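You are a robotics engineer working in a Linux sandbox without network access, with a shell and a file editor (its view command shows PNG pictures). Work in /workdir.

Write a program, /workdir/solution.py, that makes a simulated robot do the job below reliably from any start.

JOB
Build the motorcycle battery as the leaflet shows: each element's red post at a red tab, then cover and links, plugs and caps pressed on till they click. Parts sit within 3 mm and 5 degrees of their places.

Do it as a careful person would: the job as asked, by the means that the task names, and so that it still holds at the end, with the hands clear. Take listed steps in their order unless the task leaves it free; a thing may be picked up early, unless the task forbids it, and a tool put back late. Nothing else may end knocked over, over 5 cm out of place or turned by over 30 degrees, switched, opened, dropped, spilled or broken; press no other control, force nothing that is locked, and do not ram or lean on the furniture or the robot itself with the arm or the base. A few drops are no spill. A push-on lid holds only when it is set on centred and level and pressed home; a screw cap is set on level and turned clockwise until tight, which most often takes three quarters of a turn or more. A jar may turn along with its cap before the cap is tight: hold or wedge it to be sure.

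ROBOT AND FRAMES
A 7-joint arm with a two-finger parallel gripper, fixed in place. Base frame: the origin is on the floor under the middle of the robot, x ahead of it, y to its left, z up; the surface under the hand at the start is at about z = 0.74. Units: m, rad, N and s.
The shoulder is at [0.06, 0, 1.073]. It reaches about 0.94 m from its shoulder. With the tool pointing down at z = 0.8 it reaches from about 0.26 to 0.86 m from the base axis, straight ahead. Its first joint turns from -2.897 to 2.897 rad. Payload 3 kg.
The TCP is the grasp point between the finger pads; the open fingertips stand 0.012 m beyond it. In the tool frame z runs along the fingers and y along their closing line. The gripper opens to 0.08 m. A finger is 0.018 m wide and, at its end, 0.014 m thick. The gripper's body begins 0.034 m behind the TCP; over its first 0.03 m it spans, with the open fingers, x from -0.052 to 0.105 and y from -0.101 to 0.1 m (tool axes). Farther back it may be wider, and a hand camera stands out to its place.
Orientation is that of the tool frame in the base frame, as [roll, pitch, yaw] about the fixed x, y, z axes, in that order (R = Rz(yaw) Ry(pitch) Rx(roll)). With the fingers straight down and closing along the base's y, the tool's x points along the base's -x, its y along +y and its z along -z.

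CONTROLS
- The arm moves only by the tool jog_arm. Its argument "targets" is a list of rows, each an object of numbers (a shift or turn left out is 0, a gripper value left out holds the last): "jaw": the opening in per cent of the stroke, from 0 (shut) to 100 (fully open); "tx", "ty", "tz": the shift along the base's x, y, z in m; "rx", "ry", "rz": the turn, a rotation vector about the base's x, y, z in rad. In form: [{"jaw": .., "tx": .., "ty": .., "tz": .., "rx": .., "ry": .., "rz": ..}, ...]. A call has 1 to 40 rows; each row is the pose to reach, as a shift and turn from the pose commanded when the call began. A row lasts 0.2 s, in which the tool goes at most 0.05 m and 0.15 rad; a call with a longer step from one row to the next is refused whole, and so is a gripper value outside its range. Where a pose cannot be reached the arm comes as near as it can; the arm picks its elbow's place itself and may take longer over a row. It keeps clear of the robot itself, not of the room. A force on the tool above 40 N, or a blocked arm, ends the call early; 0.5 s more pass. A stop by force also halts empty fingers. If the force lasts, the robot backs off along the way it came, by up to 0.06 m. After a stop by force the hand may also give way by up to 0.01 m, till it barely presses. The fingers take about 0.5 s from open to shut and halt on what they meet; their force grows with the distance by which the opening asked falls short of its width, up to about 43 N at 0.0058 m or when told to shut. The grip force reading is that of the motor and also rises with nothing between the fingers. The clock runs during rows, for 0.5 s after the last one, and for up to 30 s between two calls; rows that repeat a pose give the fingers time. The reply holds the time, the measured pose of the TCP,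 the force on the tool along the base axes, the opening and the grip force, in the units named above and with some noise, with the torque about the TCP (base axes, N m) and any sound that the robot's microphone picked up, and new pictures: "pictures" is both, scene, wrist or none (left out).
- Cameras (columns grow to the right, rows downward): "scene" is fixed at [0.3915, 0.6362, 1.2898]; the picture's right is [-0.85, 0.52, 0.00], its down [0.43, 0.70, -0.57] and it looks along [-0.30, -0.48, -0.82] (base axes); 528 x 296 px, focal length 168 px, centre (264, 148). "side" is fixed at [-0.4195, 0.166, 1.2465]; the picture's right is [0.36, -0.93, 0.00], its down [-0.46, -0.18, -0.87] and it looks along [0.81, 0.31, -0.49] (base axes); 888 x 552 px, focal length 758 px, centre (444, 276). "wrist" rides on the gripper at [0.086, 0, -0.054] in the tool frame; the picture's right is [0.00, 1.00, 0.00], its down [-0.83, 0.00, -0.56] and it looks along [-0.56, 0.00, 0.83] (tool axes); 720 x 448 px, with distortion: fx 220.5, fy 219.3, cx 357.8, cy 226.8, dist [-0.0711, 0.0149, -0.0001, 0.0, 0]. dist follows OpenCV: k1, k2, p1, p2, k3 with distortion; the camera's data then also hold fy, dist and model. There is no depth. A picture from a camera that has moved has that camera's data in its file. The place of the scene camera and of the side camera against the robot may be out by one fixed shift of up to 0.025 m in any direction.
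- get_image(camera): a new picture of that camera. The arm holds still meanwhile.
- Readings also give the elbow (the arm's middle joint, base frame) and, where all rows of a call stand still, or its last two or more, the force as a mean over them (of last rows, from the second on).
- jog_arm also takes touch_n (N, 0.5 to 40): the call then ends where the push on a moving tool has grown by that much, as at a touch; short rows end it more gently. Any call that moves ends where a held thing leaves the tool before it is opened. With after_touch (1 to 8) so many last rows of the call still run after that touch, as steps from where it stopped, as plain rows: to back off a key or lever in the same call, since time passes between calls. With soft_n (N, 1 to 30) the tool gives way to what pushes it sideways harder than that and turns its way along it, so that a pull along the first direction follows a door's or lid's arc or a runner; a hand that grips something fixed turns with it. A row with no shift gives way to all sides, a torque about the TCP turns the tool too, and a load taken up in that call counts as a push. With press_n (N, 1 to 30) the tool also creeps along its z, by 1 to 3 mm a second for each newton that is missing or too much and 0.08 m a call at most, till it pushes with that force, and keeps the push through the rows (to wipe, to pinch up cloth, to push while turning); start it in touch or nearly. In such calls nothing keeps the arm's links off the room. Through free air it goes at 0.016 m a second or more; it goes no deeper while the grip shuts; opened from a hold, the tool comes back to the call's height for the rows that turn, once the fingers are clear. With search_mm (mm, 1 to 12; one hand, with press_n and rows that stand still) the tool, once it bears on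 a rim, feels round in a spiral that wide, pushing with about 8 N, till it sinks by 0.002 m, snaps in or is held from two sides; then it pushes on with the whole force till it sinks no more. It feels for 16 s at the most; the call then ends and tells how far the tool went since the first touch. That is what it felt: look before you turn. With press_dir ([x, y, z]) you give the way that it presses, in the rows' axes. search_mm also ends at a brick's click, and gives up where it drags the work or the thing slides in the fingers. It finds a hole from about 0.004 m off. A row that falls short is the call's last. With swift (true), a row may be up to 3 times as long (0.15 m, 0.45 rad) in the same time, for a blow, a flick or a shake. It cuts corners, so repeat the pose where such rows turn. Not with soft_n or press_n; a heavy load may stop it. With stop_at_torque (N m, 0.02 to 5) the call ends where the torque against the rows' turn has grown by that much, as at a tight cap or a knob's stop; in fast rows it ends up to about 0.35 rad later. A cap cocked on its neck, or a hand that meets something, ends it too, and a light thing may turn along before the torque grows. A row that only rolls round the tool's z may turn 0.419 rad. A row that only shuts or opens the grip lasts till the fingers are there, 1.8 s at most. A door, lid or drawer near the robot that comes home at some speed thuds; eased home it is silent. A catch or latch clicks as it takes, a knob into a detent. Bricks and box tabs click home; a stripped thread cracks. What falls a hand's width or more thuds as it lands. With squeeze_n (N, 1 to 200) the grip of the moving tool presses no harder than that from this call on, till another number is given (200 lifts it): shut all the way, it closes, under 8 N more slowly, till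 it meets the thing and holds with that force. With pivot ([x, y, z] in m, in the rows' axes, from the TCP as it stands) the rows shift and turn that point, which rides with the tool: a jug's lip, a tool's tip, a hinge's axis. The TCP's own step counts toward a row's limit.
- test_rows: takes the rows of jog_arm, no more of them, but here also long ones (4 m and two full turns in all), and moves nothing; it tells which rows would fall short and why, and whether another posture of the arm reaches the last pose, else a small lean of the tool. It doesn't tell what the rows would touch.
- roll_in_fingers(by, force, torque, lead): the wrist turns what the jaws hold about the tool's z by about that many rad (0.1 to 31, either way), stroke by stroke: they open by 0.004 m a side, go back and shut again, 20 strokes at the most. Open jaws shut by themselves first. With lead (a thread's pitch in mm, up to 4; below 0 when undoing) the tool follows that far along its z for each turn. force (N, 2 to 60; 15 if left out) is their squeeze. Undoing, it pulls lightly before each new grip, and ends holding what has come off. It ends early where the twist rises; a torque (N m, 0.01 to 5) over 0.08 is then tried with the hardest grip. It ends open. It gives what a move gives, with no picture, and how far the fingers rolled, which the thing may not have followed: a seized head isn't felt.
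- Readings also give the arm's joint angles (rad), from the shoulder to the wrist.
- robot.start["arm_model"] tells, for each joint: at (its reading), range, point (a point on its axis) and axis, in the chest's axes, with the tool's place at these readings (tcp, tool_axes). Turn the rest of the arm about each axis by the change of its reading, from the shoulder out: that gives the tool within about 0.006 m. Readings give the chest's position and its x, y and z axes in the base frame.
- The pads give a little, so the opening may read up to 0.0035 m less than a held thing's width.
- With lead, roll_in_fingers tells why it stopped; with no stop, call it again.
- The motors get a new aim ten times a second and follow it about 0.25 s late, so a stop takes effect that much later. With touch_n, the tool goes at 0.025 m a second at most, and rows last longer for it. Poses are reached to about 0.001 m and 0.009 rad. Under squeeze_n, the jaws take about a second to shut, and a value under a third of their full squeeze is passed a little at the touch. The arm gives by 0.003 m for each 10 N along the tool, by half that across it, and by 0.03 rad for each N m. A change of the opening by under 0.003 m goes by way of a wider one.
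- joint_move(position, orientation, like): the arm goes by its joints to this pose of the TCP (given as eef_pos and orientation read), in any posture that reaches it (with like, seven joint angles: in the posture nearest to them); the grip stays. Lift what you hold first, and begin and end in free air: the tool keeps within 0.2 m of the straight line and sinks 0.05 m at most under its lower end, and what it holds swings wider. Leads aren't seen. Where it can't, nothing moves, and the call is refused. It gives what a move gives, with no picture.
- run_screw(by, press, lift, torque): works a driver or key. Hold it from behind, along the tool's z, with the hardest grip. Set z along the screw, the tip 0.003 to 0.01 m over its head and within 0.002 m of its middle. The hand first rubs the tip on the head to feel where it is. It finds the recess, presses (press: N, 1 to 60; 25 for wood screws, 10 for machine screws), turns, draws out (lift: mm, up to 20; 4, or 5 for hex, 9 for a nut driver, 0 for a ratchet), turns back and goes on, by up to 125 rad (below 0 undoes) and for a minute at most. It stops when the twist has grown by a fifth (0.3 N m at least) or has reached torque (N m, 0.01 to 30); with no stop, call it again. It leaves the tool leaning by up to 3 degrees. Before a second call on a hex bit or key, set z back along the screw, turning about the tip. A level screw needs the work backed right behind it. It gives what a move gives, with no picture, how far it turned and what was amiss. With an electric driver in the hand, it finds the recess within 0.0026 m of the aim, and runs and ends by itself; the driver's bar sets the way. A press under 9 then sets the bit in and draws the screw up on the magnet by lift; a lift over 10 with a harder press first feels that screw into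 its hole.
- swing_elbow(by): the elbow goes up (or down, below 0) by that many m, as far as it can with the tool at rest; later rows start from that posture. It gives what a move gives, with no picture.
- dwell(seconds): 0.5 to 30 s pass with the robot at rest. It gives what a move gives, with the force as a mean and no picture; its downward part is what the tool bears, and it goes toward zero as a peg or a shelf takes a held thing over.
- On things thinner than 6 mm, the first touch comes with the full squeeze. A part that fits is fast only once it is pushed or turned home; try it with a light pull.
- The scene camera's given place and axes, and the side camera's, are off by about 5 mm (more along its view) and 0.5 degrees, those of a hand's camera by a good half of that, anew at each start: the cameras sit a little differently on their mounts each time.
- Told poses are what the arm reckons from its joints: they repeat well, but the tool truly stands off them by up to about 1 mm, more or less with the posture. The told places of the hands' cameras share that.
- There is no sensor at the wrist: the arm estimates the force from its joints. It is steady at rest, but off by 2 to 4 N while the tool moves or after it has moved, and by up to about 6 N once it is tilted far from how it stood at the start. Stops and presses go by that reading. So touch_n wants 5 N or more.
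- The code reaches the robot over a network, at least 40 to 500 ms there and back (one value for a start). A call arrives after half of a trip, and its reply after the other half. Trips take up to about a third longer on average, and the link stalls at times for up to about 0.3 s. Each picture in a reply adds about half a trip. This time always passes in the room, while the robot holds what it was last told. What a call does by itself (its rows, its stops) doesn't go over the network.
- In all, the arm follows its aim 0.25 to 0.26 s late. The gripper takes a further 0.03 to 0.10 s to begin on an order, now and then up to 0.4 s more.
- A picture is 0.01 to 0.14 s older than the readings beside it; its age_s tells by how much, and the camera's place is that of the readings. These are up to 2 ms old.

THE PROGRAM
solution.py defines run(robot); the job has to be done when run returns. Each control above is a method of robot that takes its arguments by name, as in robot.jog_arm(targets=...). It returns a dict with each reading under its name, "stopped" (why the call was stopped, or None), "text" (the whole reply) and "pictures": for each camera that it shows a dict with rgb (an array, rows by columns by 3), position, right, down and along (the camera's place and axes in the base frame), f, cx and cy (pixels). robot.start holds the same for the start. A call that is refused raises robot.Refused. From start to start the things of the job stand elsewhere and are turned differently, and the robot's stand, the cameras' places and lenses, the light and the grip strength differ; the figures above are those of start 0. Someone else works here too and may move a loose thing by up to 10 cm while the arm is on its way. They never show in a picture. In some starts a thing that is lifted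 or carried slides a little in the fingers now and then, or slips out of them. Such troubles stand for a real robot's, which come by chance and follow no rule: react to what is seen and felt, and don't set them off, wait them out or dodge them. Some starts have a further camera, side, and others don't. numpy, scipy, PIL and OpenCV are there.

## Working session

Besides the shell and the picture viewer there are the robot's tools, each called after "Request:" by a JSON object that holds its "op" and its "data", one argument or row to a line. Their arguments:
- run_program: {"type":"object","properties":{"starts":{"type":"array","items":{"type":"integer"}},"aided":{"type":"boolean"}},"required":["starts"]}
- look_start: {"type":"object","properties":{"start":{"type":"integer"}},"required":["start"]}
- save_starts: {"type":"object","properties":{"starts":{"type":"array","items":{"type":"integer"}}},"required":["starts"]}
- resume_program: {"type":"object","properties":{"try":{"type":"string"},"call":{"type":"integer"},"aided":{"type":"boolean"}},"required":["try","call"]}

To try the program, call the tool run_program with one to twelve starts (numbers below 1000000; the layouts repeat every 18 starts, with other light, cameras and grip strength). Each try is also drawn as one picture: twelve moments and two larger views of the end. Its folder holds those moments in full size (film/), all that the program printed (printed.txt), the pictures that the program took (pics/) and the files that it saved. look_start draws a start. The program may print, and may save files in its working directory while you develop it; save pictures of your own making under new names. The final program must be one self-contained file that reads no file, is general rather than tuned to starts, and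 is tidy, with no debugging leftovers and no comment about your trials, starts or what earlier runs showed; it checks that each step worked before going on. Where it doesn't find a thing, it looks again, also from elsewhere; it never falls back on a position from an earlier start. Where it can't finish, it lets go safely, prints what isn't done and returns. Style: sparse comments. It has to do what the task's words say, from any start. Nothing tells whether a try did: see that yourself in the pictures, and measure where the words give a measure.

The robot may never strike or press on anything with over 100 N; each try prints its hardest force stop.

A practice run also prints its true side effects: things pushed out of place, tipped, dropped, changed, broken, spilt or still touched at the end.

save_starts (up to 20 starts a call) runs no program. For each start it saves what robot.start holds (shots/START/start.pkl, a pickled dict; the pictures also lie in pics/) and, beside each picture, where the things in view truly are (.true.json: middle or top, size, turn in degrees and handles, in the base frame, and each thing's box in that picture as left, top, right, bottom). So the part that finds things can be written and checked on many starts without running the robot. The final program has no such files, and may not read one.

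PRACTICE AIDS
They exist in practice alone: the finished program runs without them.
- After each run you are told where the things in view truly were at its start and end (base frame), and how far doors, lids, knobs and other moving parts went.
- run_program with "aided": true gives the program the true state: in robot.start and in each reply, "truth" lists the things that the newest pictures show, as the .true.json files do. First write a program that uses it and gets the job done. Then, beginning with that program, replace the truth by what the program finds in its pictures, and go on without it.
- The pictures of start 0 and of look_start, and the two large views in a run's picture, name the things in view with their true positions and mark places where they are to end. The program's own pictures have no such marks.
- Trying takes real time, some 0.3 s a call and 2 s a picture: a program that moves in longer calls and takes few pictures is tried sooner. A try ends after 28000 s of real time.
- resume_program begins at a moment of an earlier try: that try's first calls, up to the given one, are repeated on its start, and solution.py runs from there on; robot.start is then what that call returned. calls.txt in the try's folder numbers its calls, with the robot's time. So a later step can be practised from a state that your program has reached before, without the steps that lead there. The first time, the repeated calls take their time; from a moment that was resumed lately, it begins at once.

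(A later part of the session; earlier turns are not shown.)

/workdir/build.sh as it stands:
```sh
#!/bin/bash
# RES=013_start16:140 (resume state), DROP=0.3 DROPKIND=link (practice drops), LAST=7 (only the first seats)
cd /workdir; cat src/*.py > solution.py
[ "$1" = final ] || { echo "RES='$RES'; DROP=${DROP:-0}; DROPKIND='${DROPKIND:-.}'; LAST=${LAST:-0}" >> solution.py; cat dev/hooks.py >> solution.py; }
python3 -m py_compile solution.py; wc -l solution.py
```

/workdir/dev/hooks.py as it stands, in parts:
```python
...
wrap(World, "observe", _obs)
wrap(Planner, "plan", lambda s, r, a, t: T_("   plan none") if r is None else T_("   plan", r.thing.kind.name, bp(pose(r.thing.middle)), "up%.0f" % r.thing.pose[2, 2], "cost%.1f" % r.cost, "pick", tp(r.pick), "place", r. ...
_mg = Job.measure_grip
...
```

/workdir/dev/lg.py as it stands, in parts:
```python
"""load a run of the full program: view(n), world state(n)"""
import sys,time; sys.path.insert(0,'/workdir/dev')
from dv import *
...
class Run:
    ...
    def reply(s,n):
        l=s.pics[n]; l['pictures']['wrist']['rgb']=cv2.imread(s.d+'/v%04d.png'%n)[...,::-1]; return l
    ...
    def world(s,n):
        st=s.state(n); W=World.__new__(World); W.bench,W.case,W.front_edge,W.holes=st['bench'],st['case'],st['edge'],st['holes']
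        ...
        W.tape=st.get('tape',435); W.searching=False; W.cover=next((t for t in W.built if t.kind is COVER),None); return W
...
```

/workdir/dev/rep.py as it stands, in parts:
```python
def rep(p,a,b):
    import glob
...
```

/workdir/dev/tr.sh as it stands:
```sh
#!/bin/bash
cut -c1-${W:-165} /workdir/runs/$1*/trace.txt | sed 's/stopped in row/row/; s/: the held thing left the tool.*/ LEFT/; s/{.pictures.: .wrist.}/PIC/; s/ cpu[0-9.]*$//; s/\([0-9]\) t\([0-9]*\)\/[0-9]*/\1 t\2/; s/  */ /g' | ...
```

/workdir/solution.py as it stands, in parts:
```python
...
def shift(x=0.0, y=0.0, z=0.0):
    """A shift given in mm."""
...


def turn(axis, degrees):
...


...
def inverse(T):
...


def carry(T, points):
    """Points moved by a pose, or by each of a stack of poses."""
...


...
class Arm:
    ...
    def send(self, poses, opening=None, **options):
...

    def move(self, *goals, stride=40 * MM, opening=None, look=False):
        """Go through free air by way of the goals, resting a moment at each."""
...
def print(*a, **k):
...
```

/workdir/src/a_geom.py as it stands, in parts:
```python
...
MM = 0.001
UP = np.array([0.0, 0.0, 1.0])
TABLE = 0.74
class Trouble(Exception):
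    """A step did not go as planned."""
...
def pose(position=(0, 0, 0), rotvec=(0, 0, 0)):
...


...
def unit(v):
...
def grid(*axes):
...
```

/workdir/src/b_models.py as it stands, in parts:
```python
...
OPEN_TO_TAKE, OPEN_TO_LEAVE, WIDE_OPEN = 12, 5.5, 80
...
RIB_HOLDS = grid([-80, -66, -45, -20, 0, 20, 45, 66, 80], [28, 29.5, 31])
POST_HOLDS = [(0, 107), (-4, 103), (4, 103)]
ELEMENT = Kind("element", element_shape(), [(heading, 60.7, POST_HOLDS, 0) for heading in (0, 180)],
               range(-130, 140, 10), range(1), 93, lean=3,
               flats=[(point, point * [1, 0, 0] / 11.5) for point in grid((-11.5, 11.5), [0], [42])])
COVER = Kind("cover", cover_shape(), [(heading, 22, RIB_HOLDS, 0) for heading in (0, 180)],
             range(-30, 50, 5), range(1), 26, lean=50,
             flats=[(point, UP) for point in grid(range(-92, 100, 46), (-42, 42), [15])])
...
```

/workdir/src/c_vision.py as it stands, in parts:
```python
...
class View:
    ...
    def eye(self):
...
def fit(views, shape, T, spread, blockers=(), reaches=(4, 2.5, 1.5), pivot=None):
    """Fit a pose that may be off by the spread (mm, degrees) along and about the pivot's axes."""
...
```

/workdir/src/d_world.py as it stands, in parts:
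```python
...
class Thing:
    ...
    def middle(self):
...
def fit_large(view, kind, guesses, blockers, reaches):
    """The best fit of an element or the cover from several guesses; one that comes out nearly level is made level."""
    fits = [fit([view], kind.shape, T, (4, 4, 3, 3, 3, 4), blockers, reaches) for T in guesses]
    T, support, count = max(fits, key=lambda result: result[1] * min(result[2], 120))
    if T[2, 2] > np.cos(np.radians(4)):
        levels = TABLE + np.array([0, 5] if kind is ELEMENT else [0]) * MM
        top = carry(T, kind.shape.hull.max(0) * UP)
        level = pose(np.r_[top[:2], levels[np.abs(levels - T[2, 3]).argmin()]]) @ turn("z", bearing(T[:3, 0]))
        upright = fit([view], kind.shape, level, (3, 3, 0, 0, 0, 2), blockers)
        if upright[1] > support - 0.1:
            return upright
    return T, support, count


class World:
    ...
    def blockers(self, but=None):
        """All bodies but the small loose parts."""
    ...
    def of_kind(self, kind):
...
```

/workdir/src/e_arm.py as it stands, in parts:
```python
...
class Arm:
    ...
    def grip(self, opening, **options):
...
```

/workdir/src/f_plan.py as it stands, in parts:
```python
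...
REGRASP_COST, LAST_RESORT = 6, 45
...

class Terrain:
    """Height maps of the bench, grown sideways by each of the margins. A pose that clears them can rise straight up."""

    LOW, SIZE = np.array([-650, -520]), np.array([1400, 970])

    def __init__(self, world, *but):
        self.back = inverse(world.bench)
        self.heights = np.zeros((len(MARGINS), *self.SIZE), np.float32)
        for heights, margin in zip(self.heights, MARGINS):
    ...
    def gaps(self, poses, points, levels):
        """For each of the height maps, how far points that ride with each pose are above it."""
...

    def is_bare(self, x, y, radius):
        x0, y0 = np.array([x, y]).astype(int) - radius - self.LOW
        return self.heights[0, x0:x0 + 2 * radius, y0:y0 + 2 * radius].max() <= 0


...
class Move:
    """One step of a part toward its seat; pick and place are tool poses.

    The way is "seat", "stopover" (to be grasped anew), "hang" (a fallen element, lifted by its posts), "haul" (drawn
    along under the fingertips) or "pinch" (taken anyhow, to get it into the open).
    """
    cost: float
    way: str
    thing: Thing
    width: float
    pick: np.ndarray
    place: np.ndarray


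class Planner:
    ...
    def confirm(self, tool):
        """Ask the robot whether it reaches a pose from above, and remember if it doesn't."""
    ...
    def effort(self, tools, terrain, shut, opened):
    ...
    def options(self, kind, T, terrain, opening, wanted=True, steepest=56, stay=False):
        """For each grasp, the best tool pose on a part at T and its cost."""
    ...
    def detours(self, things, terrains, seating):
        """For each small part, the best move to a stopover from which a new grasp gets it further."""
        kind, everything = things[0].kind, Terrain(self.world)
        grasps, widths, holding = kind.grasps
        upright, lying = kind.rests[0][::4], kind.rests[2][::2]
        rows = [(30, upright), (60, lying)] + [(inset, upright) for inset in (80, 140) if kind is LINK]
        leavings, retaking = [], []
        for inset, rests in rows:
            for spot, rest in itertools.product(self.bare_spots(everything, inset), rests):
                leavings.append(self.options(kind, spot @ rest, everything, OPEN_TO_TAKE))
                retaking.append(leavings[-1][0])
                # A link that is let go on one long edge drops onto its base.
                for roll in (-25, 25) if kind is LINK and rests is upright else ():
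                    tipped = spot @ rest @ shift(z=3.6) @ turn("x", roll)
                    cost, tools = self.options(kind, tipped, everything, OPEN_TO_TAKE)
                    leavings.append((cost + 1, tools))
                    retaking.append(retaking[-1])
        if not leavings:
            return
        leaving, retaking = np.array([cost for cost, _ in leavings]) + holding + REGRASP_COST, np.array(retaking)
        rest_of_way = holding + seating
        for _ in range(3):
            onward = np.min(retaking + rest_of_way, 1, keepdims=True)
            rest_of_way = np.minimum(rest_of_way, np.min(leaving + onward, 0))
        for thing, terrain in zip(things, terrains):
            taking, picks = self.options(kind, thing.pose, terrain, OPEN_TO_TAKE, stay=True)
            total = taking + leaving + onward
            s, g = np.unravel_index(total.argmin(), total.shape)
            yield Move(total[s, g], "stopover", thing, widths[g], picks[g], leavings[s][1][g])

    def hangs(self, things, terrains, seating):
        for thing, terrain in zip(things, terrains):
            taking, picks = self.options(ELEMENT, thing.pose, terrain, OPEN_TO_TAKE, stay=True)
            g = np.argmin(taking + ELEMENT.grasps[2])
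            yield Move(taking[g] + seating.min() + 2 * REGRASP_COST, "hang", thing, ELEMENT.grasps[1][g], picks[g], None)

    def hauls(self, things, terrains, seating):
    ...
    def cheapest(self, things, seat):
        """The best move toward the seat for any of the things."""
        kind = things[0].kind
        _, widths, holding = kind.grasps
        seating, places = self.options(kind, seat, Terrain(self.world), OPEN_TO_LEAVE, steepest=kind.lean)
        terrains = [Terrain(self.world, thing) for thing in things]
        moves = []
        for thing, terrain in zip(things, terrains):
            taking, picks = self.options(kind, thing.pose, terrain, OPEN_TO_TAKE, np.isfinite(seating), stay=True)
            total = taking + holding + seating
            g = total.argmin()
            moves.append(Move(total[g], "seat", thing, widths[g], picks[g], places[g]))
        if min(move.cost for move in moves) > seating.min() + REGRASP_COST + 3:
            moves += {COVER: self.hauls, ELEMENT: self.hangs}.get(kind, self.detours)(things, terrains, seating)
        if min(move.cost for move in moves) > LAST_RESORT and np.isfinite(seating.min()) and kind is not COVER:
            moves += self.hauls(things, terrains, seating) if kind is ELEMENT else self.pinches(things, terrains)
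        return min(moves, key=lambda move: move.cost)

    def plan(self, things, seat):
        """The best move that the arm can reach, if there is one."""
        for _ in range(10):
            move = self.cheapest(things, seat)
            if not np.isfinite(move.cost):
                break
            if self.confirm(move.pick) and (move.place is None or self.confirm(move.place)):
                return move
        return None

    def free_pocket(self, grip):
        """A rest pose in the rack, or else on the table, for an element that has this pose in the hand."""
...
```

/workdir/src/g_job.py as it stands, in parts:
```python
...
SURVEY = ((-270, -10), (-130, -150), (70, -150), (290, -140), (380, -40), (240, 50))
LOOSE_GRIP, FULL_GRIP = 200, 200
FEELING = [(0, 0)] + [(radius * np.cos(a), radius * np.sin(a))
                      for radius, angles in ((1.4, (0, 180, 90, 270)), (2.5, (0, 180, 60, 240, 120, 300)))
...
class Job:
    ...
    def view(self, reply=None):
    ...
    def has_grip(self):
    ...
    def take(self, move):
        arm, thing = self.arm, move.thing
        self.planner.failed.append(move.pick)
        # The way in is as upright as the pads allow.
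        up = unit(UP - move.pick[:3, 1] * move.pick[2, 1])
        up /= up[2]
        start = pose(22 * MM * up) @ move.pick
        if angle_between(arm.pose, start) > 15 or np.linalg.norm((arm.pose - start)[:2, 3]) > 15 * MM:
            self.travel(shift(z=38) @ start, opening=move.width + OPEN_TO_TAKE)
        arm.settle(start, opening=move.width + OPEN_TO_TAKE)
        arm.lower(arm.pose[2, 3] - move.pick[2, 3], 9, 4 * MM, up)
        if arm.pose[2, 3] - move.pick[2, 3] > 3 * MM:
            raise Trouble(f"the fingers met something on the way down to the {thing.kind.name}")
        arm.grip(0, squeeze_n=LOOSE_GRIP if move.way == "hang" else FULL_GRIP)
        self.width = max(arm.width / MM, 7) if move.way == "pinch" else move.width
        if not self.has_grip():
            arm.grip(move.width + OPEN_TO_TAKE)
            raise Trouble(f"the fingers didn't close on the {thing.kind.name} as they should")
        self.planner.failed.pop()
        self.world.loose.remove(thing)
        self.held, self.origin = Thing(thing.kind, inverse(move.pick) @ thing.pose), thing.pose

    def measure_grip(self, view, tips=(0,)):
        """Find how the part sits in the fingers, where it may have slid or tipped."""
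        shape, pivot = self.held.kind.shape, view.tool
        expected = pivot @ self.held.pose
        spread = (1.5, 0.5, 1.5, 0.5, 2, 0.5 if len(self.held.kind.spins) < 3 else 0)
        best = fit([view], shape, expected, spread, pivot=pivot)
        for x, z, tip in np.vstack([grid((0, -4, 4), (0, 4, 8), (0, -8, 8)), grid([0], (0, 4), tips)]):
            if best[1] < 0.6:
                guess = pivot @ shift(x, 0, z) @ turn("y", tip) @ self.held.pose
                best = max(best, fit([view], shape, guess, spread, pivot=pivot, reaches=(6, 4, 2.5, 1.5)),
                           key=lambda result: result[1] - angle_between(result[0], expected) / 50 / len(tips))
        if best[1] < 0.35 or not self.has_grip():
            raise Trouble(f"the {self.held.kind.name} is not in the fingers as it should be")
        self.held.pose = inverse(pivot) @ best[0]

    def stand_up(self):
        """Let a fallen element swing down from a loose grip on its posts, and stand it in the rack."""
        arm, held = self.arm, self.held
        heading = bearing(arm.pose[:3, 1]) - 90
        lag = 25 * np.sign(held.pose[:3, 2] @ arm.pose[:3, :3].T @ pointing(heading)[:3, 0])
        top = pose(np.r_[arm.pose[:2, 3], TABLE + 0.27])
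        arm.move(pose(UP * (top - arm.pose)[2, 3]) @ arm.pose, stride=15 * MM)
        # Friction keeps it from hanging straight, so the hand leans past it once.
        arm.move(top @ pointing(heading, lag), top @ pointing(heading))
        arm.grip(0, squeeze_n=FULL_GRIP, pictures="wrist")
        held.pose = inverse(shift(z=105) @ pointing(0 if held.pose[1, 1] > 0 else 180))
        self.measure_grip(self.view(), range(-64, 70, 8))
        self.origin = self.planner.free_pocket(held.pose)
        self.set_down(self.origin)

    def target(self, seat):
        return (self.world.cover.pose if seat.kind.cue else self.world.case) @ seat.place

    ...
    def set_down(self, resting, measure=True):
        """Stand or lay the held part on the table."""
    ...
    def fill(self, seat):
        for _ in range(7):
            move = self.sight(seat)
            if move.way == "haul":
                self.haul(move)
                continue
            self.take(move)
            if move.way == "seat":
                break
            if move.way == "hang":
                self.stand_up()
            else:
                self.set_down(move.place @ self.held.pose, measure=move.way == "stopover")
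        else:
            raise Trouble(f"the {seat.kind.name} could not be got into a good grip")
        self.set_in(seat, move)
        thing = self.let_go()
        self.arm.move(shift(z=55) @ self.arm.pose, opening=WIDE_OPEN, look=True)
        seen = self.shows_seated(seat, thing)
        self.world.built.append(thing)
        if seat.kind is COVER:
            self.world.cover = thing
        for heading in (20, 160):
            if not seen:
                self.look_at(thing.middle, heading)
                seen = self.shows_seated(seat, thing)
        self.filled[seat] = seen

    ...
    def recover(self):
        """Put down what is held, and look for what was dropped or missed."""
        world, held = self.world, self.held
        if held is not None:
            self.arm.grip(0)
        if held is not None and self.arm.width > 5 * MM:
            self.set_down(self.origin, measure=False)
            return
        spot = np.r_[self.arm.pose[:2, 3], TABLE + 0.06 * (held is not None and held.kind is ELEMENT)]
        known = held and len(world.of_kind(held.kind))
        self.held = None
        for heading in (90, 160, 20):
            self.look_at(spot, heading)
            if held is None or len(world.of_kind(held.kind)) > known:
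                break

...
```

View /workdir/pics/t.png

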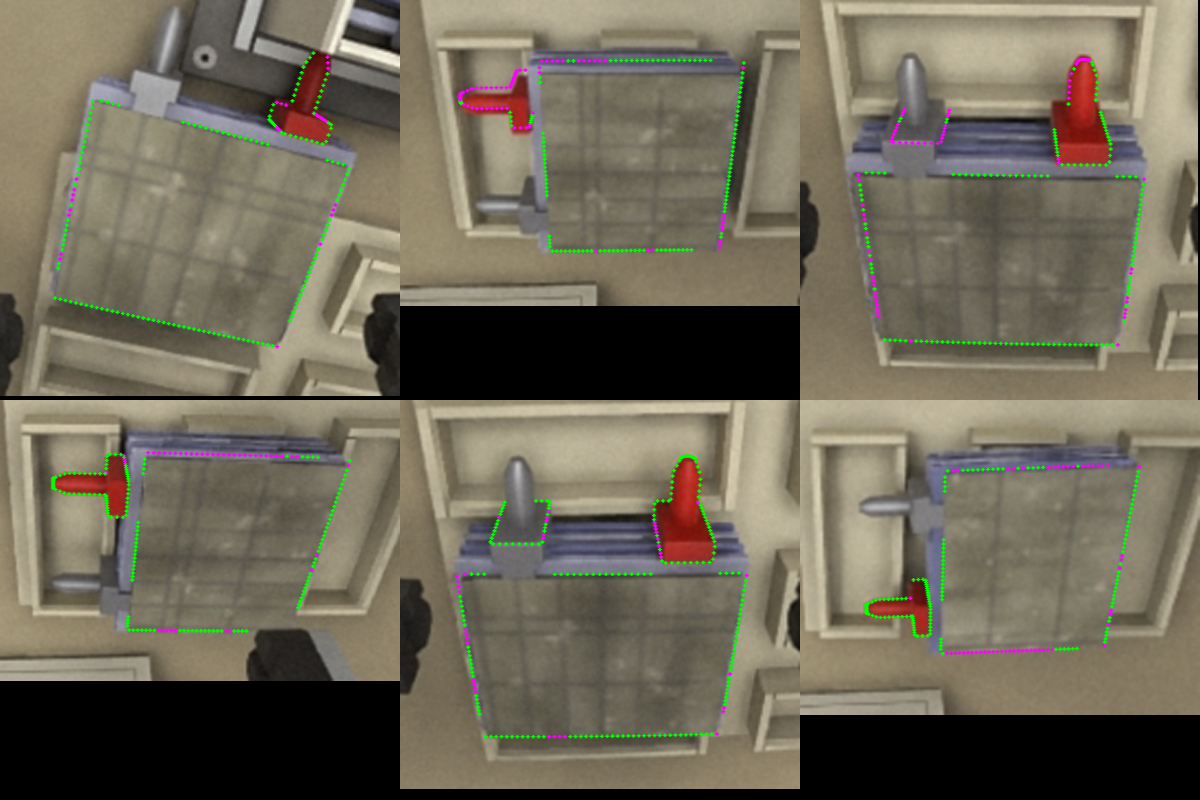

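```bash
cd /workdir && W=120 dev/tr.sh 016_start17 | sed -n '14,26p'; cat src/[a-e]*.py > solution.py; cat >> solution.py <<'E'

def run(robot):
    arm=Arm(robot); T0=arm.pose
    def show(tag):
        arm.send([arm.pose]*3,pictures="scene")
        els=[t for t in arm.reply["truth"] if t["name"]=="cell element"]
        t=max(els,key=lambda t:t["centre"][2])
        c=carry(inverse(arm.pose),np.array(t["centre"]))*1000
        print(tag,t["tilt"],c.round(0),"w%.1f"%(arm.width*1000),arm.reply["grasp_force"],np.round(arm.reply["wrist_torque"],2))
    top=shift(z=200)@T0
    arm.move(top); show(0)
    for a in (20,35,45,55,65,80,45,0):
        arm.move(top@turn("y",-a)); show(a)
    arm.move(shift(z=130)@T0); 
E
```

```text
20 t55 7 PIC [240.8 -3.9 131. ] h-270 t5 w80.1 F [-0.4 -1. -2.4] 
 plan element [-269.2 -75.5 61.5] up1 cost0.9 pick [-269.2 -75.5 112. ] h-181 t0 place [-82.5 0. 119. ] h-180 
23 t59 4 [240.7 -3.5 172. ] h-270 t5 w80.1 F [ 0.2 0.4 -1.7] 
24 t62 15 PIC [-269.3 -75.8 171.7] h-181 t0 w80.1 F [-0.2 -0.6 -2.7] 
 plan element [-270.1 -75.2 61.5] up1 cost0.7 pick [-270.1 -75.2 112. ] h-180 t0 place [-82.5 0. 119. ] h-180 
27 t65 6 [-270.3 -74.7 134.1] h-180 t0 w73.1 F [-1.1 -1.4 -2. ] 
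28 t67 6 {'touch_n': 9} [-270.3 -74.7 112. ] h-180 t0 w73.1 F [-1.5 -0.5 -1.4] 
29 t68 3 {'squeeze_n': 200} [-270.2 -74.8 112. ] h-180 t0 w60.8 F [-1. 0. -1.3] 
30 t70 6 [-270.3 -74.7 235.3] h-180 t0 w60.8 F [ 0.2 -0.4 -8.1] 
31 t73 9 PIC [-126.9 -0.2 231.5] h-180 t-0 w60.8 F [-2.1 -1.5 -6.7] 
 grip [-0.7 0.1 0.7 -0.1 1.6 -0.2] sup0.68
 aim [-81. -0.2 119.5] h-180 t2
32 t75 8 [-81.5 -0.2 216.6] h-180 t1 w60.8 F [-0.6 -0.3 -7.4] 
```

Request:
{"op": "resume_program", "data": {
  "try": "016_start17",
  "call": 29,
  "aided": true
}}

```text
start 17: the program crashed; ended at 95 s after 17 calls; force stops 0; side effects: none; picture: runs/018_start17/film.png
truly, at the start (base frame, m): cell element middle [-0.01, 0.49, 0.801], turned 0.0 degrees; cell element middle [0.06, 0.49, 0.801], turned 0.0 degrees; cell element middle [0.13, 0.49, 0.801], turned 0.0 degrees; cell element middle [-0.01, 0.62, 0.801], turned 0.0 degrees; cell element middle [0.06, 0.62, 0.801], turned 0.0 degrees; cell element middle [0.13, 0.62, 0.801], turned 0.0 degrees; motorcycle battery cover middle [0.615, 0.645, 0.753], turned 14.0 degrees; cell link middle [0.495, 0.527, 0.751], turned 88.0 degrees; cell link middle [0.539, 0.512, 0.751], turned 80.0 degrees; cell link middle [0.61, 0.465, 0.751], turned 92.0 degrees; cell link middle [0.682, 0.525, 0.751], turned -38.0 degrees; cell link middle [0.761, 0.415, 0.751], turned -147.0 degrees; push-in vent plug middle [0.262, 0.367, 0.753], turned 23.0 degrees; push-in vent plug middle [0.342, 0.469, 0.753], turned -143.0 degrees; push-in vent plug middle [0.452, 0.466, 0.753], turned 20.0 degrees; push-in vent plug middle [0.478, 0.43, 0.758], turned 0.0 degrees
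truly, at the end (base frame, m): cell element middle [-0.068, 0.489, 0.763], turned 180.0 degrees; cell element middle [0.048, 0.53, 0.804], turned 111.0 degrees; cell element middle [0.173, 0.489, 0.773], turned 180.0 degrees; cell element middle [-0.01, 0.622, 0.801], turned 0.0 degrees; cell element middle [0.061, 0.622, 0.801], turned 0.0 degrees; cell element middle [0.13, 0.62, 0.801], turned 0.0 degrees; motorcycle battery cover middle [0.615, 0.645, 0.753], turned 14.0 degrees; cell link middle [0.495, 0.527, 0.751], turned 88.0 degrees; cell link middle [0.539, 0.512, 0.751], turned 80.0 degrees; cell link middle [0.61, 0.465, 0.751], turned 92.0 degrees; cell link middle [0.682, 0.525, 0.751], turned -38.0 degrees; cell link middle [0.761, 0.415, 0.751], turned -147.0 degrees; push-in vent plug middle [0.262, 0.367, 0.753], turned 23.0 degrees; push-in vent plug middle [0.342, 0.469, 0.753], turned -143.0 degrees; push-in vent plug middle [0.452, 0.466, 0.753], turned 20.0 degrees; push-in vent plug middle [0.478, 0.43, 0.758], turned 0.0 degrees
0 1 [ 1. -1. 51.] w60.8 25.4 [ 0.15 -0.13  0.15]
20 11 [ 7. -1. 50.] w60.8 25.4 [ 0.01 -0.14 -0.02]
35 12 [19. -0. 48.] w60.8 25.2 [ 0.19  0.01 -0.14]
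45 10 [27. -1. 43.] w60.8 25.2 [0.22 0.   0.14]
55 19 [28. -0. 43.] w60.8 25.2 [0.1  0.33 0.14]
65 20 [34. -1. 39.] w60.8 24.9 [-0.06  0.29  0.3 ]
80 3 [47. -1. 13.] w60.3 22.9 [0.02 0.24 0.09]
45 3 [38.  1. 38.] w59.0 21.0 [0.15 0.18 0.01]
Traceback (most recent call last):
  File "solution.py", line 1037, in run
    arm.move(top@turn("y",-a)); show(a)
    ~~~~~~~~^^^^^^^^^^^^^^^^^^
  File "solution.py", line 994, in move
    raise Trouble(f"the arm stopped short: {self.reply['stopped']}")
<run_path>.Trouble: the arm stopped short: stopped in row 7: the held thing left the tool; the commanded pose is now the measured one
```

```bash
cd /workdir; cat dev/rep.py; cat > /tmp/e.py <<'E'
import sys; sys.path.insert(0,'/workdir/dev')
from rep import rep
rep('b_','POST_HOLDS = [(0, 107), (-4, 103), (4, 103)]','POST_HOLDS = [(0, 107), (-4, 107), (4, 107), (-4, 103), (4, 103)]')
rep('f_','''class Terrain:''','''def tilt_of(T):
    return np.degrees(np.arccos(np.clip(T[2, 2], -1, 1)))


def righting(fallen, tool, share):
    """The poses of a fallen element and of the tool on its posts, a share of the way to where both are upright.

    The posts turn in the fingers, which bear little torque; so the element turns about its foot and is kept on it.
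    """
    foot = carry(fallen, ELEMENT.shape.corners[0][:4])
    hinge = pose(foot[foot[:, 2] < foot[:, 2].min() + 3 * MM].mean(0))
    swing = unit(np.cross(fallen[:3, 2], UP)) * np.radians(tilt_of(fallen))
    element, grasp = hinge @ pose(rotvec=share * swing) @ inverse(hinge) @ fallen, inverse(fallen) @ tool
    slip = turn("y", share * np.degrees(np.arctan2(grasp[0, 2], -grasp[2, 2])))
    return element, element @ shift(z=101 - 3 * share) @ slip @ shift(z=-101) @ grasp


class Terrain:''')
rep('f_','''    def hangs(self, things, terrains, seating):
        for thing, terrain in zip(things, terrains):
            taking, picks = self.options(ELEMENT, thing.pose, terrain, OPEN_TO_TAKE, stay=True)
            g = np.argmin(taking + ELEMENT.grasps[2])
            yield Move(taking[g] + seating.min() + 2 * REGRASP_COST, "hang", thing, ELEMENT.grasps[1][g], picks[g], None)
''','''    def rightings(self, things, terrains):
        """Moves that stand a fallen element up. One that leans goes first, before it loses what it leans on."""
        grasps, widths, holding = ELEMENT.grasps
        slipping = np.degrees(np.arccos(-grasps[:, 2, 2])) / 12
        for thing, terrain in zip(things, terrains):
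            taking, picks = self.options(ELEMENT, thing.pose, terrain, OPEN_TO_TAKE)
            total = taking + holding + slipping + (-15 if tilt_of(thing.pose) < 60 else REGRASP_COST)
            for g in np.flatnonzero(np.isfinite(total)):
                way = np.array([righting(thing.pose, picks[g], share)[1] for share in (0.2, 0.4, 0.6, 0.8, 1)])
                cost = total[g] + self.effort(way, terrain, widths[g], widths[g]).mean() + 25 * terrain.buries(thing)
                yield Move(cost, "righting", thing, widths[g], picks[g], way[-1])
''')
rep('f_','''    def is_bare(self''','''    def buries(self, thing):
        """Whether something lies on the thing."""
        points = thing.kind.shape.points
        points = points[carry(thing.pose, points)[:, 2] > max(thing.middle[2], TABLE + 22 * MM)]
        return np.sum(next(self.gaps(thing.pose[None], points, self.heights[:1])) < -12 * MM) > 20

    def is_bare(self''')
rep('f_','''"hang" (a fallen element, lifted by its posts), "haul" (drawn
    along under the fingertips) or "pinch" (taken anyhow, to get it into the open).''','''"righting" (of a fallen element), "haul" (drawn along under
    the fingertips) or "pinch" (taken anyhow, to get it into the open).''')
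rep('f_','''            total = taking + holding + seating
            g = total.argmin()
            moves.append(Move(total[g], "seat", thing, widths[g], picks[g], places[g]))
        if min(move.cost for move in moves) > seating.min() + REGRASP_COST + 3:
            moves += {COVER: self.hauls, ELEMENT: self.hangs}.get(kind, self.detours)(things, terrains, seating)
''','''            total = taking + holding + seating
            g = total.argmin()
            if kind is ELEMENT and tilt_of(thing.pose) > 8:
                total[g] = np.inf
                moves += self.rightings([thing], [terrain])
            moves.append(Move(total[g], "seat", thing, widths[g], picks[g], places[g]))
        if min(move.cost for move in moves) > seating.min() + REGRASP_COST + 3 and kind is not ELEMENT:
            moves += (self.hauls if kind is COVER else self.detours)(things, terrains, seating)
''')
rep('f_','''    def rightings(self, things, terrains):''','''    def rightings(self, thing, terrain):''')
rep('f_','''        for thing, terrain in zip(things, terrains):
            taking, picks = self.options(ELEMENT, thing.pose, terrain, OPEN_TO_TAKE)
            total = taking + holding + slipping + (-15 if tilt_of(thing.pose) < 60 else REGRASP_COST)
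            for g in np.flatnonzero(np.isfinite(total)):
                way = np.array([righting(thing.pose, picks[g], share)[1] for share in (0.2, 0.4, 0.6, 0.8, 1)])
                cost = total[g] + self.effort(way, terrain, widths[g], widths[g]).mean() + 25 * terrain.buries(thing)
                yield Move(cost, "righting", thing, widths[g], picks[g], way[-1])
''','''        taking, picks = self.options(ELEMENT, thing.pose, terrain, OPEN_TO_TAKE)
        total = taking + holding + slipping + 25 * terrain.buries(thing)
        total += -15 if tilt_of(thing.pose) < 60 else REGRASP_COST
        for g in np.flatnonzero(np.isfinite(total)):
            way = np.array([righting(thing.pose, picks[g], share)[1] for share in (0.2, 0.4, 0.6, 0.8, 1)])
            cost = total[g] + self.effort(way, terrain, widths[g], widths[g]).mean()
            yield Move(cost, "righting", thing, widths[g], picks[g], way[-1])
''')
rep('f_','self.rightings([thing], [terrain])','self.rightings(thing, terrain)')
rep('f_','(move.place is None or self.confirm(move.place))','self.confirm(move.place)')
rep('g_','LOOSE_GRIP, FULL_GRIP = 200, 200\n','')
rep('g_','arm.grip(0, squeeze_n=LOOSE_GRIP if move.way == "hang" else FULL_GRIP)','arm.grip(0)')
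s=open('/workdir/src/g_job.py').read()
a=s.index('    def stand_up(self)'); b=s.index('    def target(self')
s=s[:a]+'''    def stand_up(self):
        """Turn the fallen element that is held up onto its foot, and stand it in the rack."""
        arm, held = self.arm, self.held
        steps = [righting(self.origin, arm.pose, share) for share in np.linspace(0, 1, 3 + int(tilt_of(self.origin) / 5))]
        arm.send([tool for _, tool in steps[1:]], touch_n=20)
        held.pose = shift(z=-3) @ inverse(steps[-1][1]) @ steps[-1][0]
        self.origin = self.planner.free_pocket(held.pose)
        if not self.has_grip():
            raise Trouble("the element left the fingers")
        arm.move(pose(UP * (steps[-1][1] - arm.pose)[2, 3]) @ shift(z=25) @ arm.pose, stride=15 * MM)
        self.set_down(self.origin)

'''+s[b:]
s=s.replace('if move.way == "hang":','if move.way == "righting":')
s=s.replace('def measure_grip(self, view, tips=(0,)):','def measure_grip(self, view):')
s=s.replace('np.vstack([grid((0, -4, 4), (0, 4, 8), (0, -8, 8)), grid([0], (0, 4), tips)])','grid((0, -4, 4), (0, 4, 8), (0, -8, 8, -16, 16))')
s=s.replace(' / 50 / len(tips))',' / 50)')
open('/workdir/src/g_job.py','w').write(s)
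rep('d_','''    T, support, count = max(fits, key=lambda result: result[1] * min(result[2], 120))
    if T[2, 2] > np.cos(np.radians(4)):
''','''    T, support, count = max(fits, key=lambda result: result[1] * min(result[2], 120))
    if T[2, 2] < np.cos(np.radians(4)) and 0.4 < support < 0.9:
        # The many straight edges of a fallen part can hold the fit a little off its true pose.
        ways = np.vstack([np.eye(3), -np.eye(3)]) * 3 * MM
        fits = [fit([view], kind.shape, pose(way) @ T, (4, 4, 3, 3, 3, 4), blockers) for way in ways]
        T, support, count = max(fits + [(T, support, count)], key=lambda result: result[1] * min(result[2], 120))
    if T[2, 2] > np.cos(np.radians(4)):
''')
E
python3 /tmp/e.py; sed -i 's/r.place is None or tp(r.place)/tp(r.place)/' dev/hooks.py
cat > /tmp/v2.py <<'E'
import sys; sys.path.insert(0,'/workdir/dev')
from lg import *
R=Run('015_start16')
for n in sorted(R.pics):
    if n not in R.states: continue
    W=R.world(n); v=R.view(n)
    tr=[t for t in R.pics[n].get('truth',[]) if t['name']=='cell element' and t['tilt']>20]
    for t in W.of_kind(ELEMENT):
        if t.pose[2,2]<0.9 and tr:
            t0=time.time(); T,s,c=fit_large(v,ELEMENT,[t.pose],W.blockers(t),(4,2.5,1.5))
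            e=lambda T:((carry(T,np.array([0,0,.0565]))-tr[0]['centre'])*1000).round(1)
            print(n,e(t.pose),e(T),round(s,2),c,round(time.time()-t0,2))
E
python3 /tmp/v2.py
```

```text
def rep(p,a,b):
    import glob
    p=glob.glob(f'/workdir/src/{p}*.py')[0]
    s=open(p).read(); assert s.count(a)==1,(p,a,s.count(a)); open(p,'w').write(s.replace(a,b))
4 [-1.4  0.6 -2. ] [-1.4  0.6 -2.1] 0.84 199 0.19
13 [-3.  -2.1  0.8] [-0.7  0.3 -0.7] 0.91 192 0.17
15 [-4.7  1.8 -4. ] [-1.2  0.1 -0.3] 0.88 241 0.16
26 [-0.5  0.6 -0.4] [-0.1  1.2 -0.9] 0.83 198 0.14
28 [0.1 0.5 0.3] [0.1 0.5 0.3] 0.87 242 0.15
37 [ 0.4  1.8 -1.8] [ 0.1  1.  -0.6] 0.78 209 0.14
39 [0.1 0.3 0.5] [0.1 0.2 0.5] 0.93 241 0.02
48 [-2.5 -0.2  1.9] [-3.3 -0.3  2.8] 0.74 209 0.15
51 [-0.6  0.3  0.4] [-0.3  0.4  0.1] 0.78 232 0.16
60 [-0.2  0.2 -0. ] [-0.2  0.2 -0. ] 0.8 246 0.16
63 [0.3 0.3 0.3] [0.3 0.4 0.3] 0.8 224 0.16
72 [-3.1 -1.3  3.5] [-3.4 -1.2  3.3] 0.71 245 0.11
74 [-3.1 -1.3  3.5] [-0.1  0.7 -0.1] 0.77 243 0.1
97 [-0.8  0.4  0.2] [-0.6  0.3 -0.1] 0.86 173 0.09
99 [-0.   0.4 -0.1] [ 0.   0.5 -0.3] 0.78 241 0.11
```

```bash
cd /workdir && tail -3 runs/018_start17/calls.txt | cut -c1-200; RES=016_start17:24 LAST=6 ./build.sh
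```

```text
44 91.1 s jog_arm
45 92.4 s jog_arm
46 94.5 s jog_arm
1852 solution.py
```

Request:
{"op": "resume_program", "data": {
  "try": "018_start17",
  "call": 46,
  "aided": true
}}

```text
start 17: the program ran to its end; ended at 493 s after 197 calls; force stops 1, the hardest at 48 N; side effects: bat element2 is still touched; picture: runs/019_start17/film.png
truly, at the start (base frame, m): cell element middle [-0.01, 0.49, 0.801], turned 0.0 degrees; cell element middle [0.06, 0.49, 0.801], turned 0.0 degrees; cell element middle [0.13, 0.49, 0.801], turned 0.0 degrees; cell element middle [-0.01, 0.62, 0.801], turned 0.0 degrees; cell element middle [0.06, 0.62, 0.801], turned 0.0 degrees; cell element middle [0.13, 0.62, 0.801], turned 0.0 degrees; motorcycle battery cover middle [0.615, 0.645, 0.753], turned 14.0 degrees; cell link middle [0.495, 0.527, 0.751], turned 88.0 degrees; cell link middle [0.539, 0.512, 0.751], turned 80.0 degrees; cell link middle [0.61, 0.465, 0.751], turned 92.0 degrees; cell link middle [0.682, 0.525, 0.751], turned -38.0 degrees; cell link middle [0.761, 0.415, 0.751], turned -147.0 degrees; push-in vent plug middle [0.262, 0.367, 0.753], turned 23.0 degrees; push-in vent plug middle [0.342, 0.469, 0.753], turned -143.0 degrees; push-in vent plug middle [0.452, 0.466, 0.753], turned 20.0 degrees; push-in vent plug middle [0.478, 0.43, 0.758], turned 0.0 degrees
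truly, at the end (base frame, m): cell element middle [-0.091, 0.488, 0.755], turned 180.0 degrees; cell element middle [0.015, 0.532, 0.774], turned -64.0 degrees; cell element middle [-0.015, 0.504, 0.845], turned -27.0 degrees; cell element middle [0.248, 0.565, 0.808], turned 0.0 degrees; cell element middle [0.314, 0.566, 0.808], turned 0.0 degrees; cell element middle [0.379, 0.565, 0.808], turned 0.0 degrees; motorcycle battery cover middle [0.615, 0.645, 0.753], turned 14.0 degrees; cell link middle [0.495, 0.527, 0.751], turned 88.0 degrees; cell link middle [0.539, 0.512, 0.751], turned 80.0 degrees; cell link middle [0.61, 0.465, 0.751], turned 92.0 degrees; cell link middle [0.682, 0.525, 0.751], turned -38.0 degrees; cell link middle [0.761, 0.415, 0.751], turned -147.0 degrees; push-in vent plug middle [0.262, 0.367, 0.753], turned 23.0 degrees; push-in vent plug middle [0.342, 0.469, 0.753], turned -143.0 degrees; push-in vent plug middle [0.452, 0.466, 0.753], turned 20.0 degrees; push-in vent plug middle [0.478, 0.43, 0.758], turned 0.0 degrees
element 2: the arm stopped short: None
element 2: the arm stopped short: None
element 2: the element left the fingers
element 2: the arm stopped short: stopped in row 12: the force on the tool passed its limit at 48 N (the readings are from after the stop); the commanded pose is now the measured one
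element 2: the fingers met something on the way down to the element
element 2: the fingers met something on the way down to the element
element 2: the arm stopped short: None
stopped: element 2 could not be set in
not done: element 2, element 4, element 6
calls 197 real 416 s cpu 73 mem 434
```

```bash
cd /workdir && W=150 dev/tr.sh 019 | awk '/SEATED element 5/{p=1} p' | head -120
```

```text
 SEATED element 5 sup0.88 [-0.5 0.1 0. 0. 0. -0.2]
 plan element [-157.5 -76.7 33.6] up-0 cost26.3 pick [-171.9 -76.9 57.2] h-195 t0 place [-210.1 -88.5 57.2] h-195 t0 haul
55 t197 13 PIC [-172.1 -76.8 117.6] h-195 t0 w79.8 F [-1.3 -0.3 -2.2] 
 plan element [-157.7 -76.3 33.2] up-0 cost26.2 pick [-172.1 -76.2 56.9] h-195 t0 place [-210.3 -87.9 56.9] h-195 t0 haul
58 t201 3 [-171.9 -76.6 152. ] h-195 t0 w79.8 F [-0.7 -0.8 -2.7] 
59 t202 6 [-172.3 -76.2 82.1] h-195 t-0 w0.0 F [-0.4 -0.3 -0.9] 
60 t207 21 {'touch_n': 10} [-171.8 -76.7 59.6] h-195 t-0 w0.0 F [-1.3 -1. -0.3] touch19 
61 t210 14 {'press_dir': [0, 0, -1], 'press_n': 24} [-203.3 -79.2 59.6] h-195 t-0 w0.0 F [16. 16.2 22.3] 
62 t211 1 [-210.7 -88.1 63. ] h-195 t-0 w0.0 F [ 0.1 0.4 -2.1] 
64 t213 5 [-210.1 -88. 173.9] h-195 t-0 w0.0 F [-1. -0.8 -2.3] 
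65 t217 16 PIC [-188.5 -60.5 173.3] h90 t-25 w80.1 F [-2. -0.8 -1.2] 
 plan element [-189.8 -78.1 32.6] up-0 cost17.3 pick [-143.3 -78.7 28. ] h-0 t-1 place [-259.7 -77.8 112. ] h-5 t-0 righting
68 t224 22 PIC [-143.4 -78.1 87.7] h-0 t-1 w80.1 F [ 0.7 -0.6 -1.8] 
 plan element [-189.1 -78.2 32.1] up0 cost15.2 pick [-142.6 -78.2 36.4] h-180 t-0 place [-255.1 -78.2 122.3] h-180 t0 righting
71 t228 4 [-143.3 -78.6 156.8] h-0 t-1 w80.1 F [-1.2 -1.5 -3.1] 
72 t233 22 [-142.7 -77.8 157.1] h-205 t-1 w73.1 F [-0.5 0.2 -1.8] 
73 t236 10 [-142.5 -78.2 96.1] h-180 t-0 w73.1 F [-0.2 0.3 -0.9] 
74 t238 6 [-142.9 -78.6 58.3] h-180 t0 w73.1 F [-1.1 0.9 -1.4] 
75 t240 6 {'touch_n': 9} [-143.3 -78.4 36.9] h-180 t0 w73.1 F [-0.8 -0.1 -0.8] 
76 t241 3 [-143.1 -78.6 37. ] h-180 t0 w60.6 F [-1.1 0.4 -1. ] 
77 t248 19 {'touch_n': 20} [-255.5 -77.8 126.5] h-180 t0 w60.3 F [0.6 0.2 2. ] 
78 t250 4 [-255.3 -78.3 144.4] h-180 t-0 w60.3 F [-0.3 -0.4 -7. ] 
79 t251 3 [-255.4 -78.8 165. ] h-180 t-0 w60.3 F [-0.2 -0.1 -7.8] 
80 t253 6 PIC [-338.4 56.5 163.5] h-180 t0 w60.3 F [ 0.2 -0.7 -7. ] 
 grip [-4.2 0.1 7. -0.4 -0.7 0.1] sup0.37
81 t255 6 [-334.5 59.9 141.6] h-180 t-1 w60.3 F [ 1.2 2. 19.7] 
!! element 2: the arm stopped short: None
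82 t257 3 [-334.5 59.8 141.6] h-180 t-1 w60.3 F [ 1.1 1.9 19.6] 
83 t258 5 [-333.6 56.4 228.1] h-180 t-1 w60.1 F [-0.3 -0.5 -7.7] 
!! element 2: the arm stopped short: None
84 t260 3 [-333.7 56.4 228.1] h-180 t-1 w60.1 F [-0.2 -0.6 -7.8] 
85 t261 2 [-334.6 56.3 241.5] h-180 t-1 w60.1 F [ 0. -0.1 -7.3] 
86 t262 2 [-334.4 56.4 241.7] h-180 t-1 w60.1 F [-0.1 -0.2 -7.1] 
87 t270 40 {'touch_n': 6} [-334.3 57. 144.4] h-180 t-1 w60.1 F [-0.2 -2.3 -3.5] touch36 
88 t271 14 {'touch_n': 6} [-333.7 55.9 144.4] h-180 t-1 w60.1 F [-1.1 -1.6 -1.9] touch3 
89 t272 3 [-333.7 56.3 143.2] h-180 t-1 w66.3 F [-0.6 1.3 -1.5] 
90 t274 4 [-334.1 56.2 173.6] h-180 t-1 w66.0 F [-1.1 0.2 -2.8] 
92 t276 4 [-334. 56.2 234. ] h-180 t-1 w66.0 F [-0.5 -0.4 -2.2] 
93 t280 18 PIC [-338.8 75.1 235.1] h90 t-25 w80.1 F [-1.5 -2. -0.3] 
 plan element [-304.4 -33.5 28.3] up-0 cost26.5 pick [-304.9 -47.7 52.1] h-225 t0 place [-360.3 35.5 52.1] h-225 t0 haul
96 t287 18 PIC [-304.5 -47.7 112.4] h-225 t-0 w80.1 F [-1.7 -0.9 -1.5] 
98 t290 4 [-304.7 -47. 168.4] h-225 t-0 w80.1 F [-1.4 -0.7 -2.1] 
99 t293 12 PIC [-303.8 -14.5 168.3] h-270 t-25 w80.1 F [-0.6 -2. -1.4] 
 plan element [-284.4 80. 27.9] up0 cost15.1 pick [-241.4 97.7 32.1] h-158 t-0 place [-345.5 55.1 118.1] h-159 t0 righting
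102 t302 25 PIC [-241.8 97.4 92.1] h-158 t-0 w80.1 F [-0.9 -0.3 -1.2] 
104 t306 4 [-241.3 97.2 169.9] h-158 t-0 w80.1 F [-0.4 0. -1.8] 
105 t310 19 PIC [-284. 75. 168.9] h-270 t-15 w80.1 F [-1.3 0.6 -0.7] 
 plan element [-284.5 78.1 27.7] up0 cost13.7 pick [-238.1 97.8 32.2] h-157 t19 place [-345.8 52.3 116.5] h-161 t-0 righting
108 t318 24 [-238.7 99. 92.6] h-158 t19 w73.1 F [-1.8 -1.4 -2.1] 
109 t320 6 [-238.6 99.1 54.3] h-157 t20 w73.1 F [-0.2 -0.6 -1.9] 
110 t322 6 {'touch_n': 9} [-238.1 97.7 32.3] h-157 t20 w73.1 F [-0.7 0.2 -1.7] 
111 t324 3 [-237.7 97. 32.3] h-157 t20 w60.6 F [-0.6 -0.4 -2.8] 
112 t331 19 {'touch_n': 20} [-339.5 56.2 123.6] h-161 t1 w8.6 F [-0.1 -4.3 2.6] row 19 LEFT
!! element 2: the element left the fingers
113 t332 3 [-339.5 56.1 123.6] h-161 t1 w8.6 F [-1.1 -2. -1.1] 
114 t334 5 [-338.8 55.6 235.2] h-161 t1 w8.6 F [-1.5 -0.8 -7.7] 
115 t336 6 [-334.7 -76.5 235.8] h-180 t0 w8.6 F [-0.7 -0.5 -9.4] 
116 t342 40 {'touch_n': 6} [-335.4 -75.6 151.8] h-180 t0 w8.6 F [-1.3 -0.1 -6.4] touch30 
117 t344 18 {'touch_n': 6} [-335.2 -75.6 151.7] h-180 t0 w8.6 F [-1.1 -0.1 -7.5] touch2 
118 t345 3 [-335.3 -75.4 151.3] h-180 t0 w65.8 F [-0.8 0.2 -0.8] 
119 t347 4 [-335.1 -76.1 181. ] h-180 t0 w65.8 F [-1. 0.5 -2.2] 
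121 t349 4 [-335.5 -75.5 247.7] h-180 t0 w65.8 F [-1.5 -1.2 -0.6] 
122 t353 18 PIC [-338.8 -56.2 247.8] h90 t-25 w79.8 F [-1. -1.2 -2.2] 
124 t358 10 PIC [-269.3 9.7 139.9] h-270 t-25 w79.8 F [-1.4 -2.6 -0.9] 
126 t361 2 [-269.8 9.3 155.7] h-270 t-25 w79.8 F [-1.8 -2.6 -2.7] 
127 t364 9 PIC [-129.3 -130.6 140.5] h90 t-25 w79.8 F [-0.6 -0.7 -1.6] 
129 t367 2 [-129.5 -130.7 154.2] h90 t-25 w79.8 F [-0.6 -1. -2.6] 
130 t369 9 PIC [ 70.9 -130.3 140.1] h90 t-25 w79.8 F [-1.1 -1.7 -0.9] 
132 t372 2 [ 70.7 -130.8 154.9] h90 t-25 w79.8 F [-1.6 -0.1 -1.4] 
133 t375 10 PIC [ 290.9 -145.8 141.9] h90 t-15 w79.8 F [-0.2 -1.3 -2.2] 
135 t378 2 [ 290.9 -145.9 154.3] h90 t-15 w79.8 F [-1.2 -1.4 -2.8] 
136 t381 11 PIC [ 360.7 -112.7 119.7] h75 t15 w79.8 F [-0.5 1.5 -1.4] 
138 t384 3 [ 360.9 -112.5 154.1] h75 t15 w79.8 F [-1. 0.3 -1.6] 
139 t386 10 PIC [240. -3.6 132.1] h-270 t5 w79.8 F [-0.2 -0.3 -1.5] 
141 t389 3 [240.1 -3.3 160.7] h-270 t5 w79.8 F [-0.4 -0.4 -1.5] 
142 t394 19 PIC [-251.9 -4.3 140.2] h20 t-25 w79.8 F [-1. -0.7 -3.2] 
144 t397 2 [-252.1 -4.4 155. ] h20 t-25 w79.8 F [-0.2 0. -3.4] 
145 t399 9 PIC [-111.9 -143.9 140.1] h20 t-25 w79.8 F [ 1.3 -1. -1.9] 
147 t402 2 [-111.6 -143.7 155.2] h20 t-25 w79.8 F [ 0.5 -0.2 -4.1] 
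148 t405 9 PIC [ 88. -143.9 139.8] h20 t-25 w79.8 F [ 0.4 -0.1 -1.6] 
150 t407 2 [ 88.4 -144.3 155.3] h20 t-25 w79.8 F [-1.2 -0.9 -3.4] 
151 t410 9 PIC [ 284.9 -141.4 141.2] h20 t-15 w79.8 F [-0.1 -1.7 -1.9] 
153 t412 2 [ 284.9 -141.5 154.1] h20 t-15 w79.8 F [-0.6 -0.8 -2.4] 
154 t415 10 PIC [336.4 -71. 131.8] h35 t5 w79.8 F [-1.1 0. -0.7] 
156 t418 3 [336.4 -71.2 152.7] h35 t5 w79.8 F [-0.8 -0.4 -2.7] 
157 t421 10 PIC [189.8 31. 130.6] h20 t5 w79.8 F [ 0.7 -0.5 -1.3] 
159 t424 3 [190.4 30.9 166.8] h20 t5 w79.8 F [-0.6 1.3 -2.6] 
160 t430 27 PIC [-288.1 -2.8 140. ] h-200 t-25 w79.8 F [-1.9 -0.1 -0.4] 
 plan element [-314.7 -33. 30.9] up-0 cost26.4 pick [-311.9 -46.9 54.7] h-225 t0 place [-334.8 -14.1 54.7] h-225 t0 haul
163 t433 2 [-288.1 -2.7 156.7] h-200 t-25 w79.8 F [-1.2 -1.2 -1.8] 
164 t436 13 PIC [-311.7 -45.1 152. ] h-225 t0 w79.8 F [ 0.1 -0.2 1.5] row 12: the force on the tool passed its lim
!! element 2: the arm stopped short: row 12: the force on the tool passed its limit at 48 N (the readings are from after the stop); the com
166 t437 2 [-311.4 -45.1 157.5] h-225 t0 w79.8 F [-0.3 -0.3 -3. ] 
167 t441 14 PIC [-311.7 -25.8 141.1] h-270 t-25 w79.8 F [-2. -2.3 -0.4] 
 plan element [-315.9 -33.4 33.3] up-0 cost14.4 pick [-326.9 16. 35.8] h-258 t-22 place [-302. -96. 127.3] h-259 t0 righting
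170 t445 2 [-312.2 -25.7 156.3] h-270 t-25 w79.8 F [-2.3 -1.1 -1.8] 
171 t447 9 PIC [-326.5 16.5 95.2] h-258 t-22 w79.8 F [-2.1 -1.9 -0.8] 
 plan element [-316.1 -32.1 36. ] up-0 cost14.0 pick [-325.7 13.5 38.2] h-258 t-12 place [-301.4 -101. 125.9] h-254 t0 righting
174 t452 8 [-324.2 13.2 60.1] h-258 t-12 w72.8 F [-0.9 -1.2 -1.4] 
175 t454 6 {'touch_n': 9} [-325.2 13.7 43.5] h-258 t-12 w72.8 F [-1. -1.4 0.9] touch6 
!! element 2: the fingers met something on the way down to the element
177 t456 5 [-326. 12.7 157.4] h-258 t-12 w72.8 F [-2.2 0.1 -1.6] 
178 t458 8 PIC [-324.4 32.9 139.8] h-270 t-25 w79.8 F [-0.9 0.1 -1.6] 
 plan element [-315.8 -33.4 34.3] up-0 cost14.5 pick [-326.5 16. 37.7] h-258 t-31 place [-301.5 -98.7 126.1] h-255 t0 righting
181 t463 2 [-324.1 33. 157.3] h-270 t-25 w79.8 F [-0.9 -0.4 -1.4] 
182 t465 9 PIC [-326.7 15.7 97.1] h-258 t-31 w79.8 F [-0.8 -1.6 -1.1] 
 plan element [-315.9 -32.9 34.1] up-0 cost14.5 pick [-326.7 16.5 37.7] h-257 t-30 place [-301.9 -96.3 127.5] h-256 t0 righting
185 t470 6 [-326.3 16.4 60.2] h-257 t-30 w72.8 F [-2. -0.9 -0.3] 
186 t472 6 {'touch_n': 9} [-325.8 16.5 47.7] h-257 t-30 w72.8 F [-1.2 -0.7 0.6] touch5 
!! element 2: the fingers met something on the way down to the element
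188 t474 5 [-326.5 16.4 156.5] h-257 t-30 w72.8 F [-1.4 -1.3 -1.9] 
189 t476 7 PIC [-325. 36.1 140. ] h90 t-25 w79.8 F [-1.2 -1.5 -1.1] 
 plan element [-315.7 -33.3 34.4] up0 cost15.5 pick [-325.8 12. 39. ] h-77 t9 place [-301.1 -98.3 124.4] h-76 t-0 righting
192 t480 3 [-325. 35.8 168.8] h90 t-25 w79.8 F [ 0.1 -0.8 -2.4] 
193 t485 24 [-325.2 16.9 169.3] h-113 t11 w79.8 F [-1.5 1. -1.6] 
194 t488 12 PIC [-326.4 11.9 98.5] h-78 t9 w79.8 F [-0.9 0.5 -1.1] 
 plan element [-315.3 -33.5 33.5] up-0 cost15.9 pick [-326.2 15.8 37. ] h-77 t21 place [-301.4 -95.9 126.4] h-77 t-0 righting
197 t493 8 [-328.3 17.3 70.2] h-77 t21 w72.8 F [-2.8 -2.7 25.8] 
!! element 2: the arm stopped short: None
!! stopped: element 2 could not be set in
```

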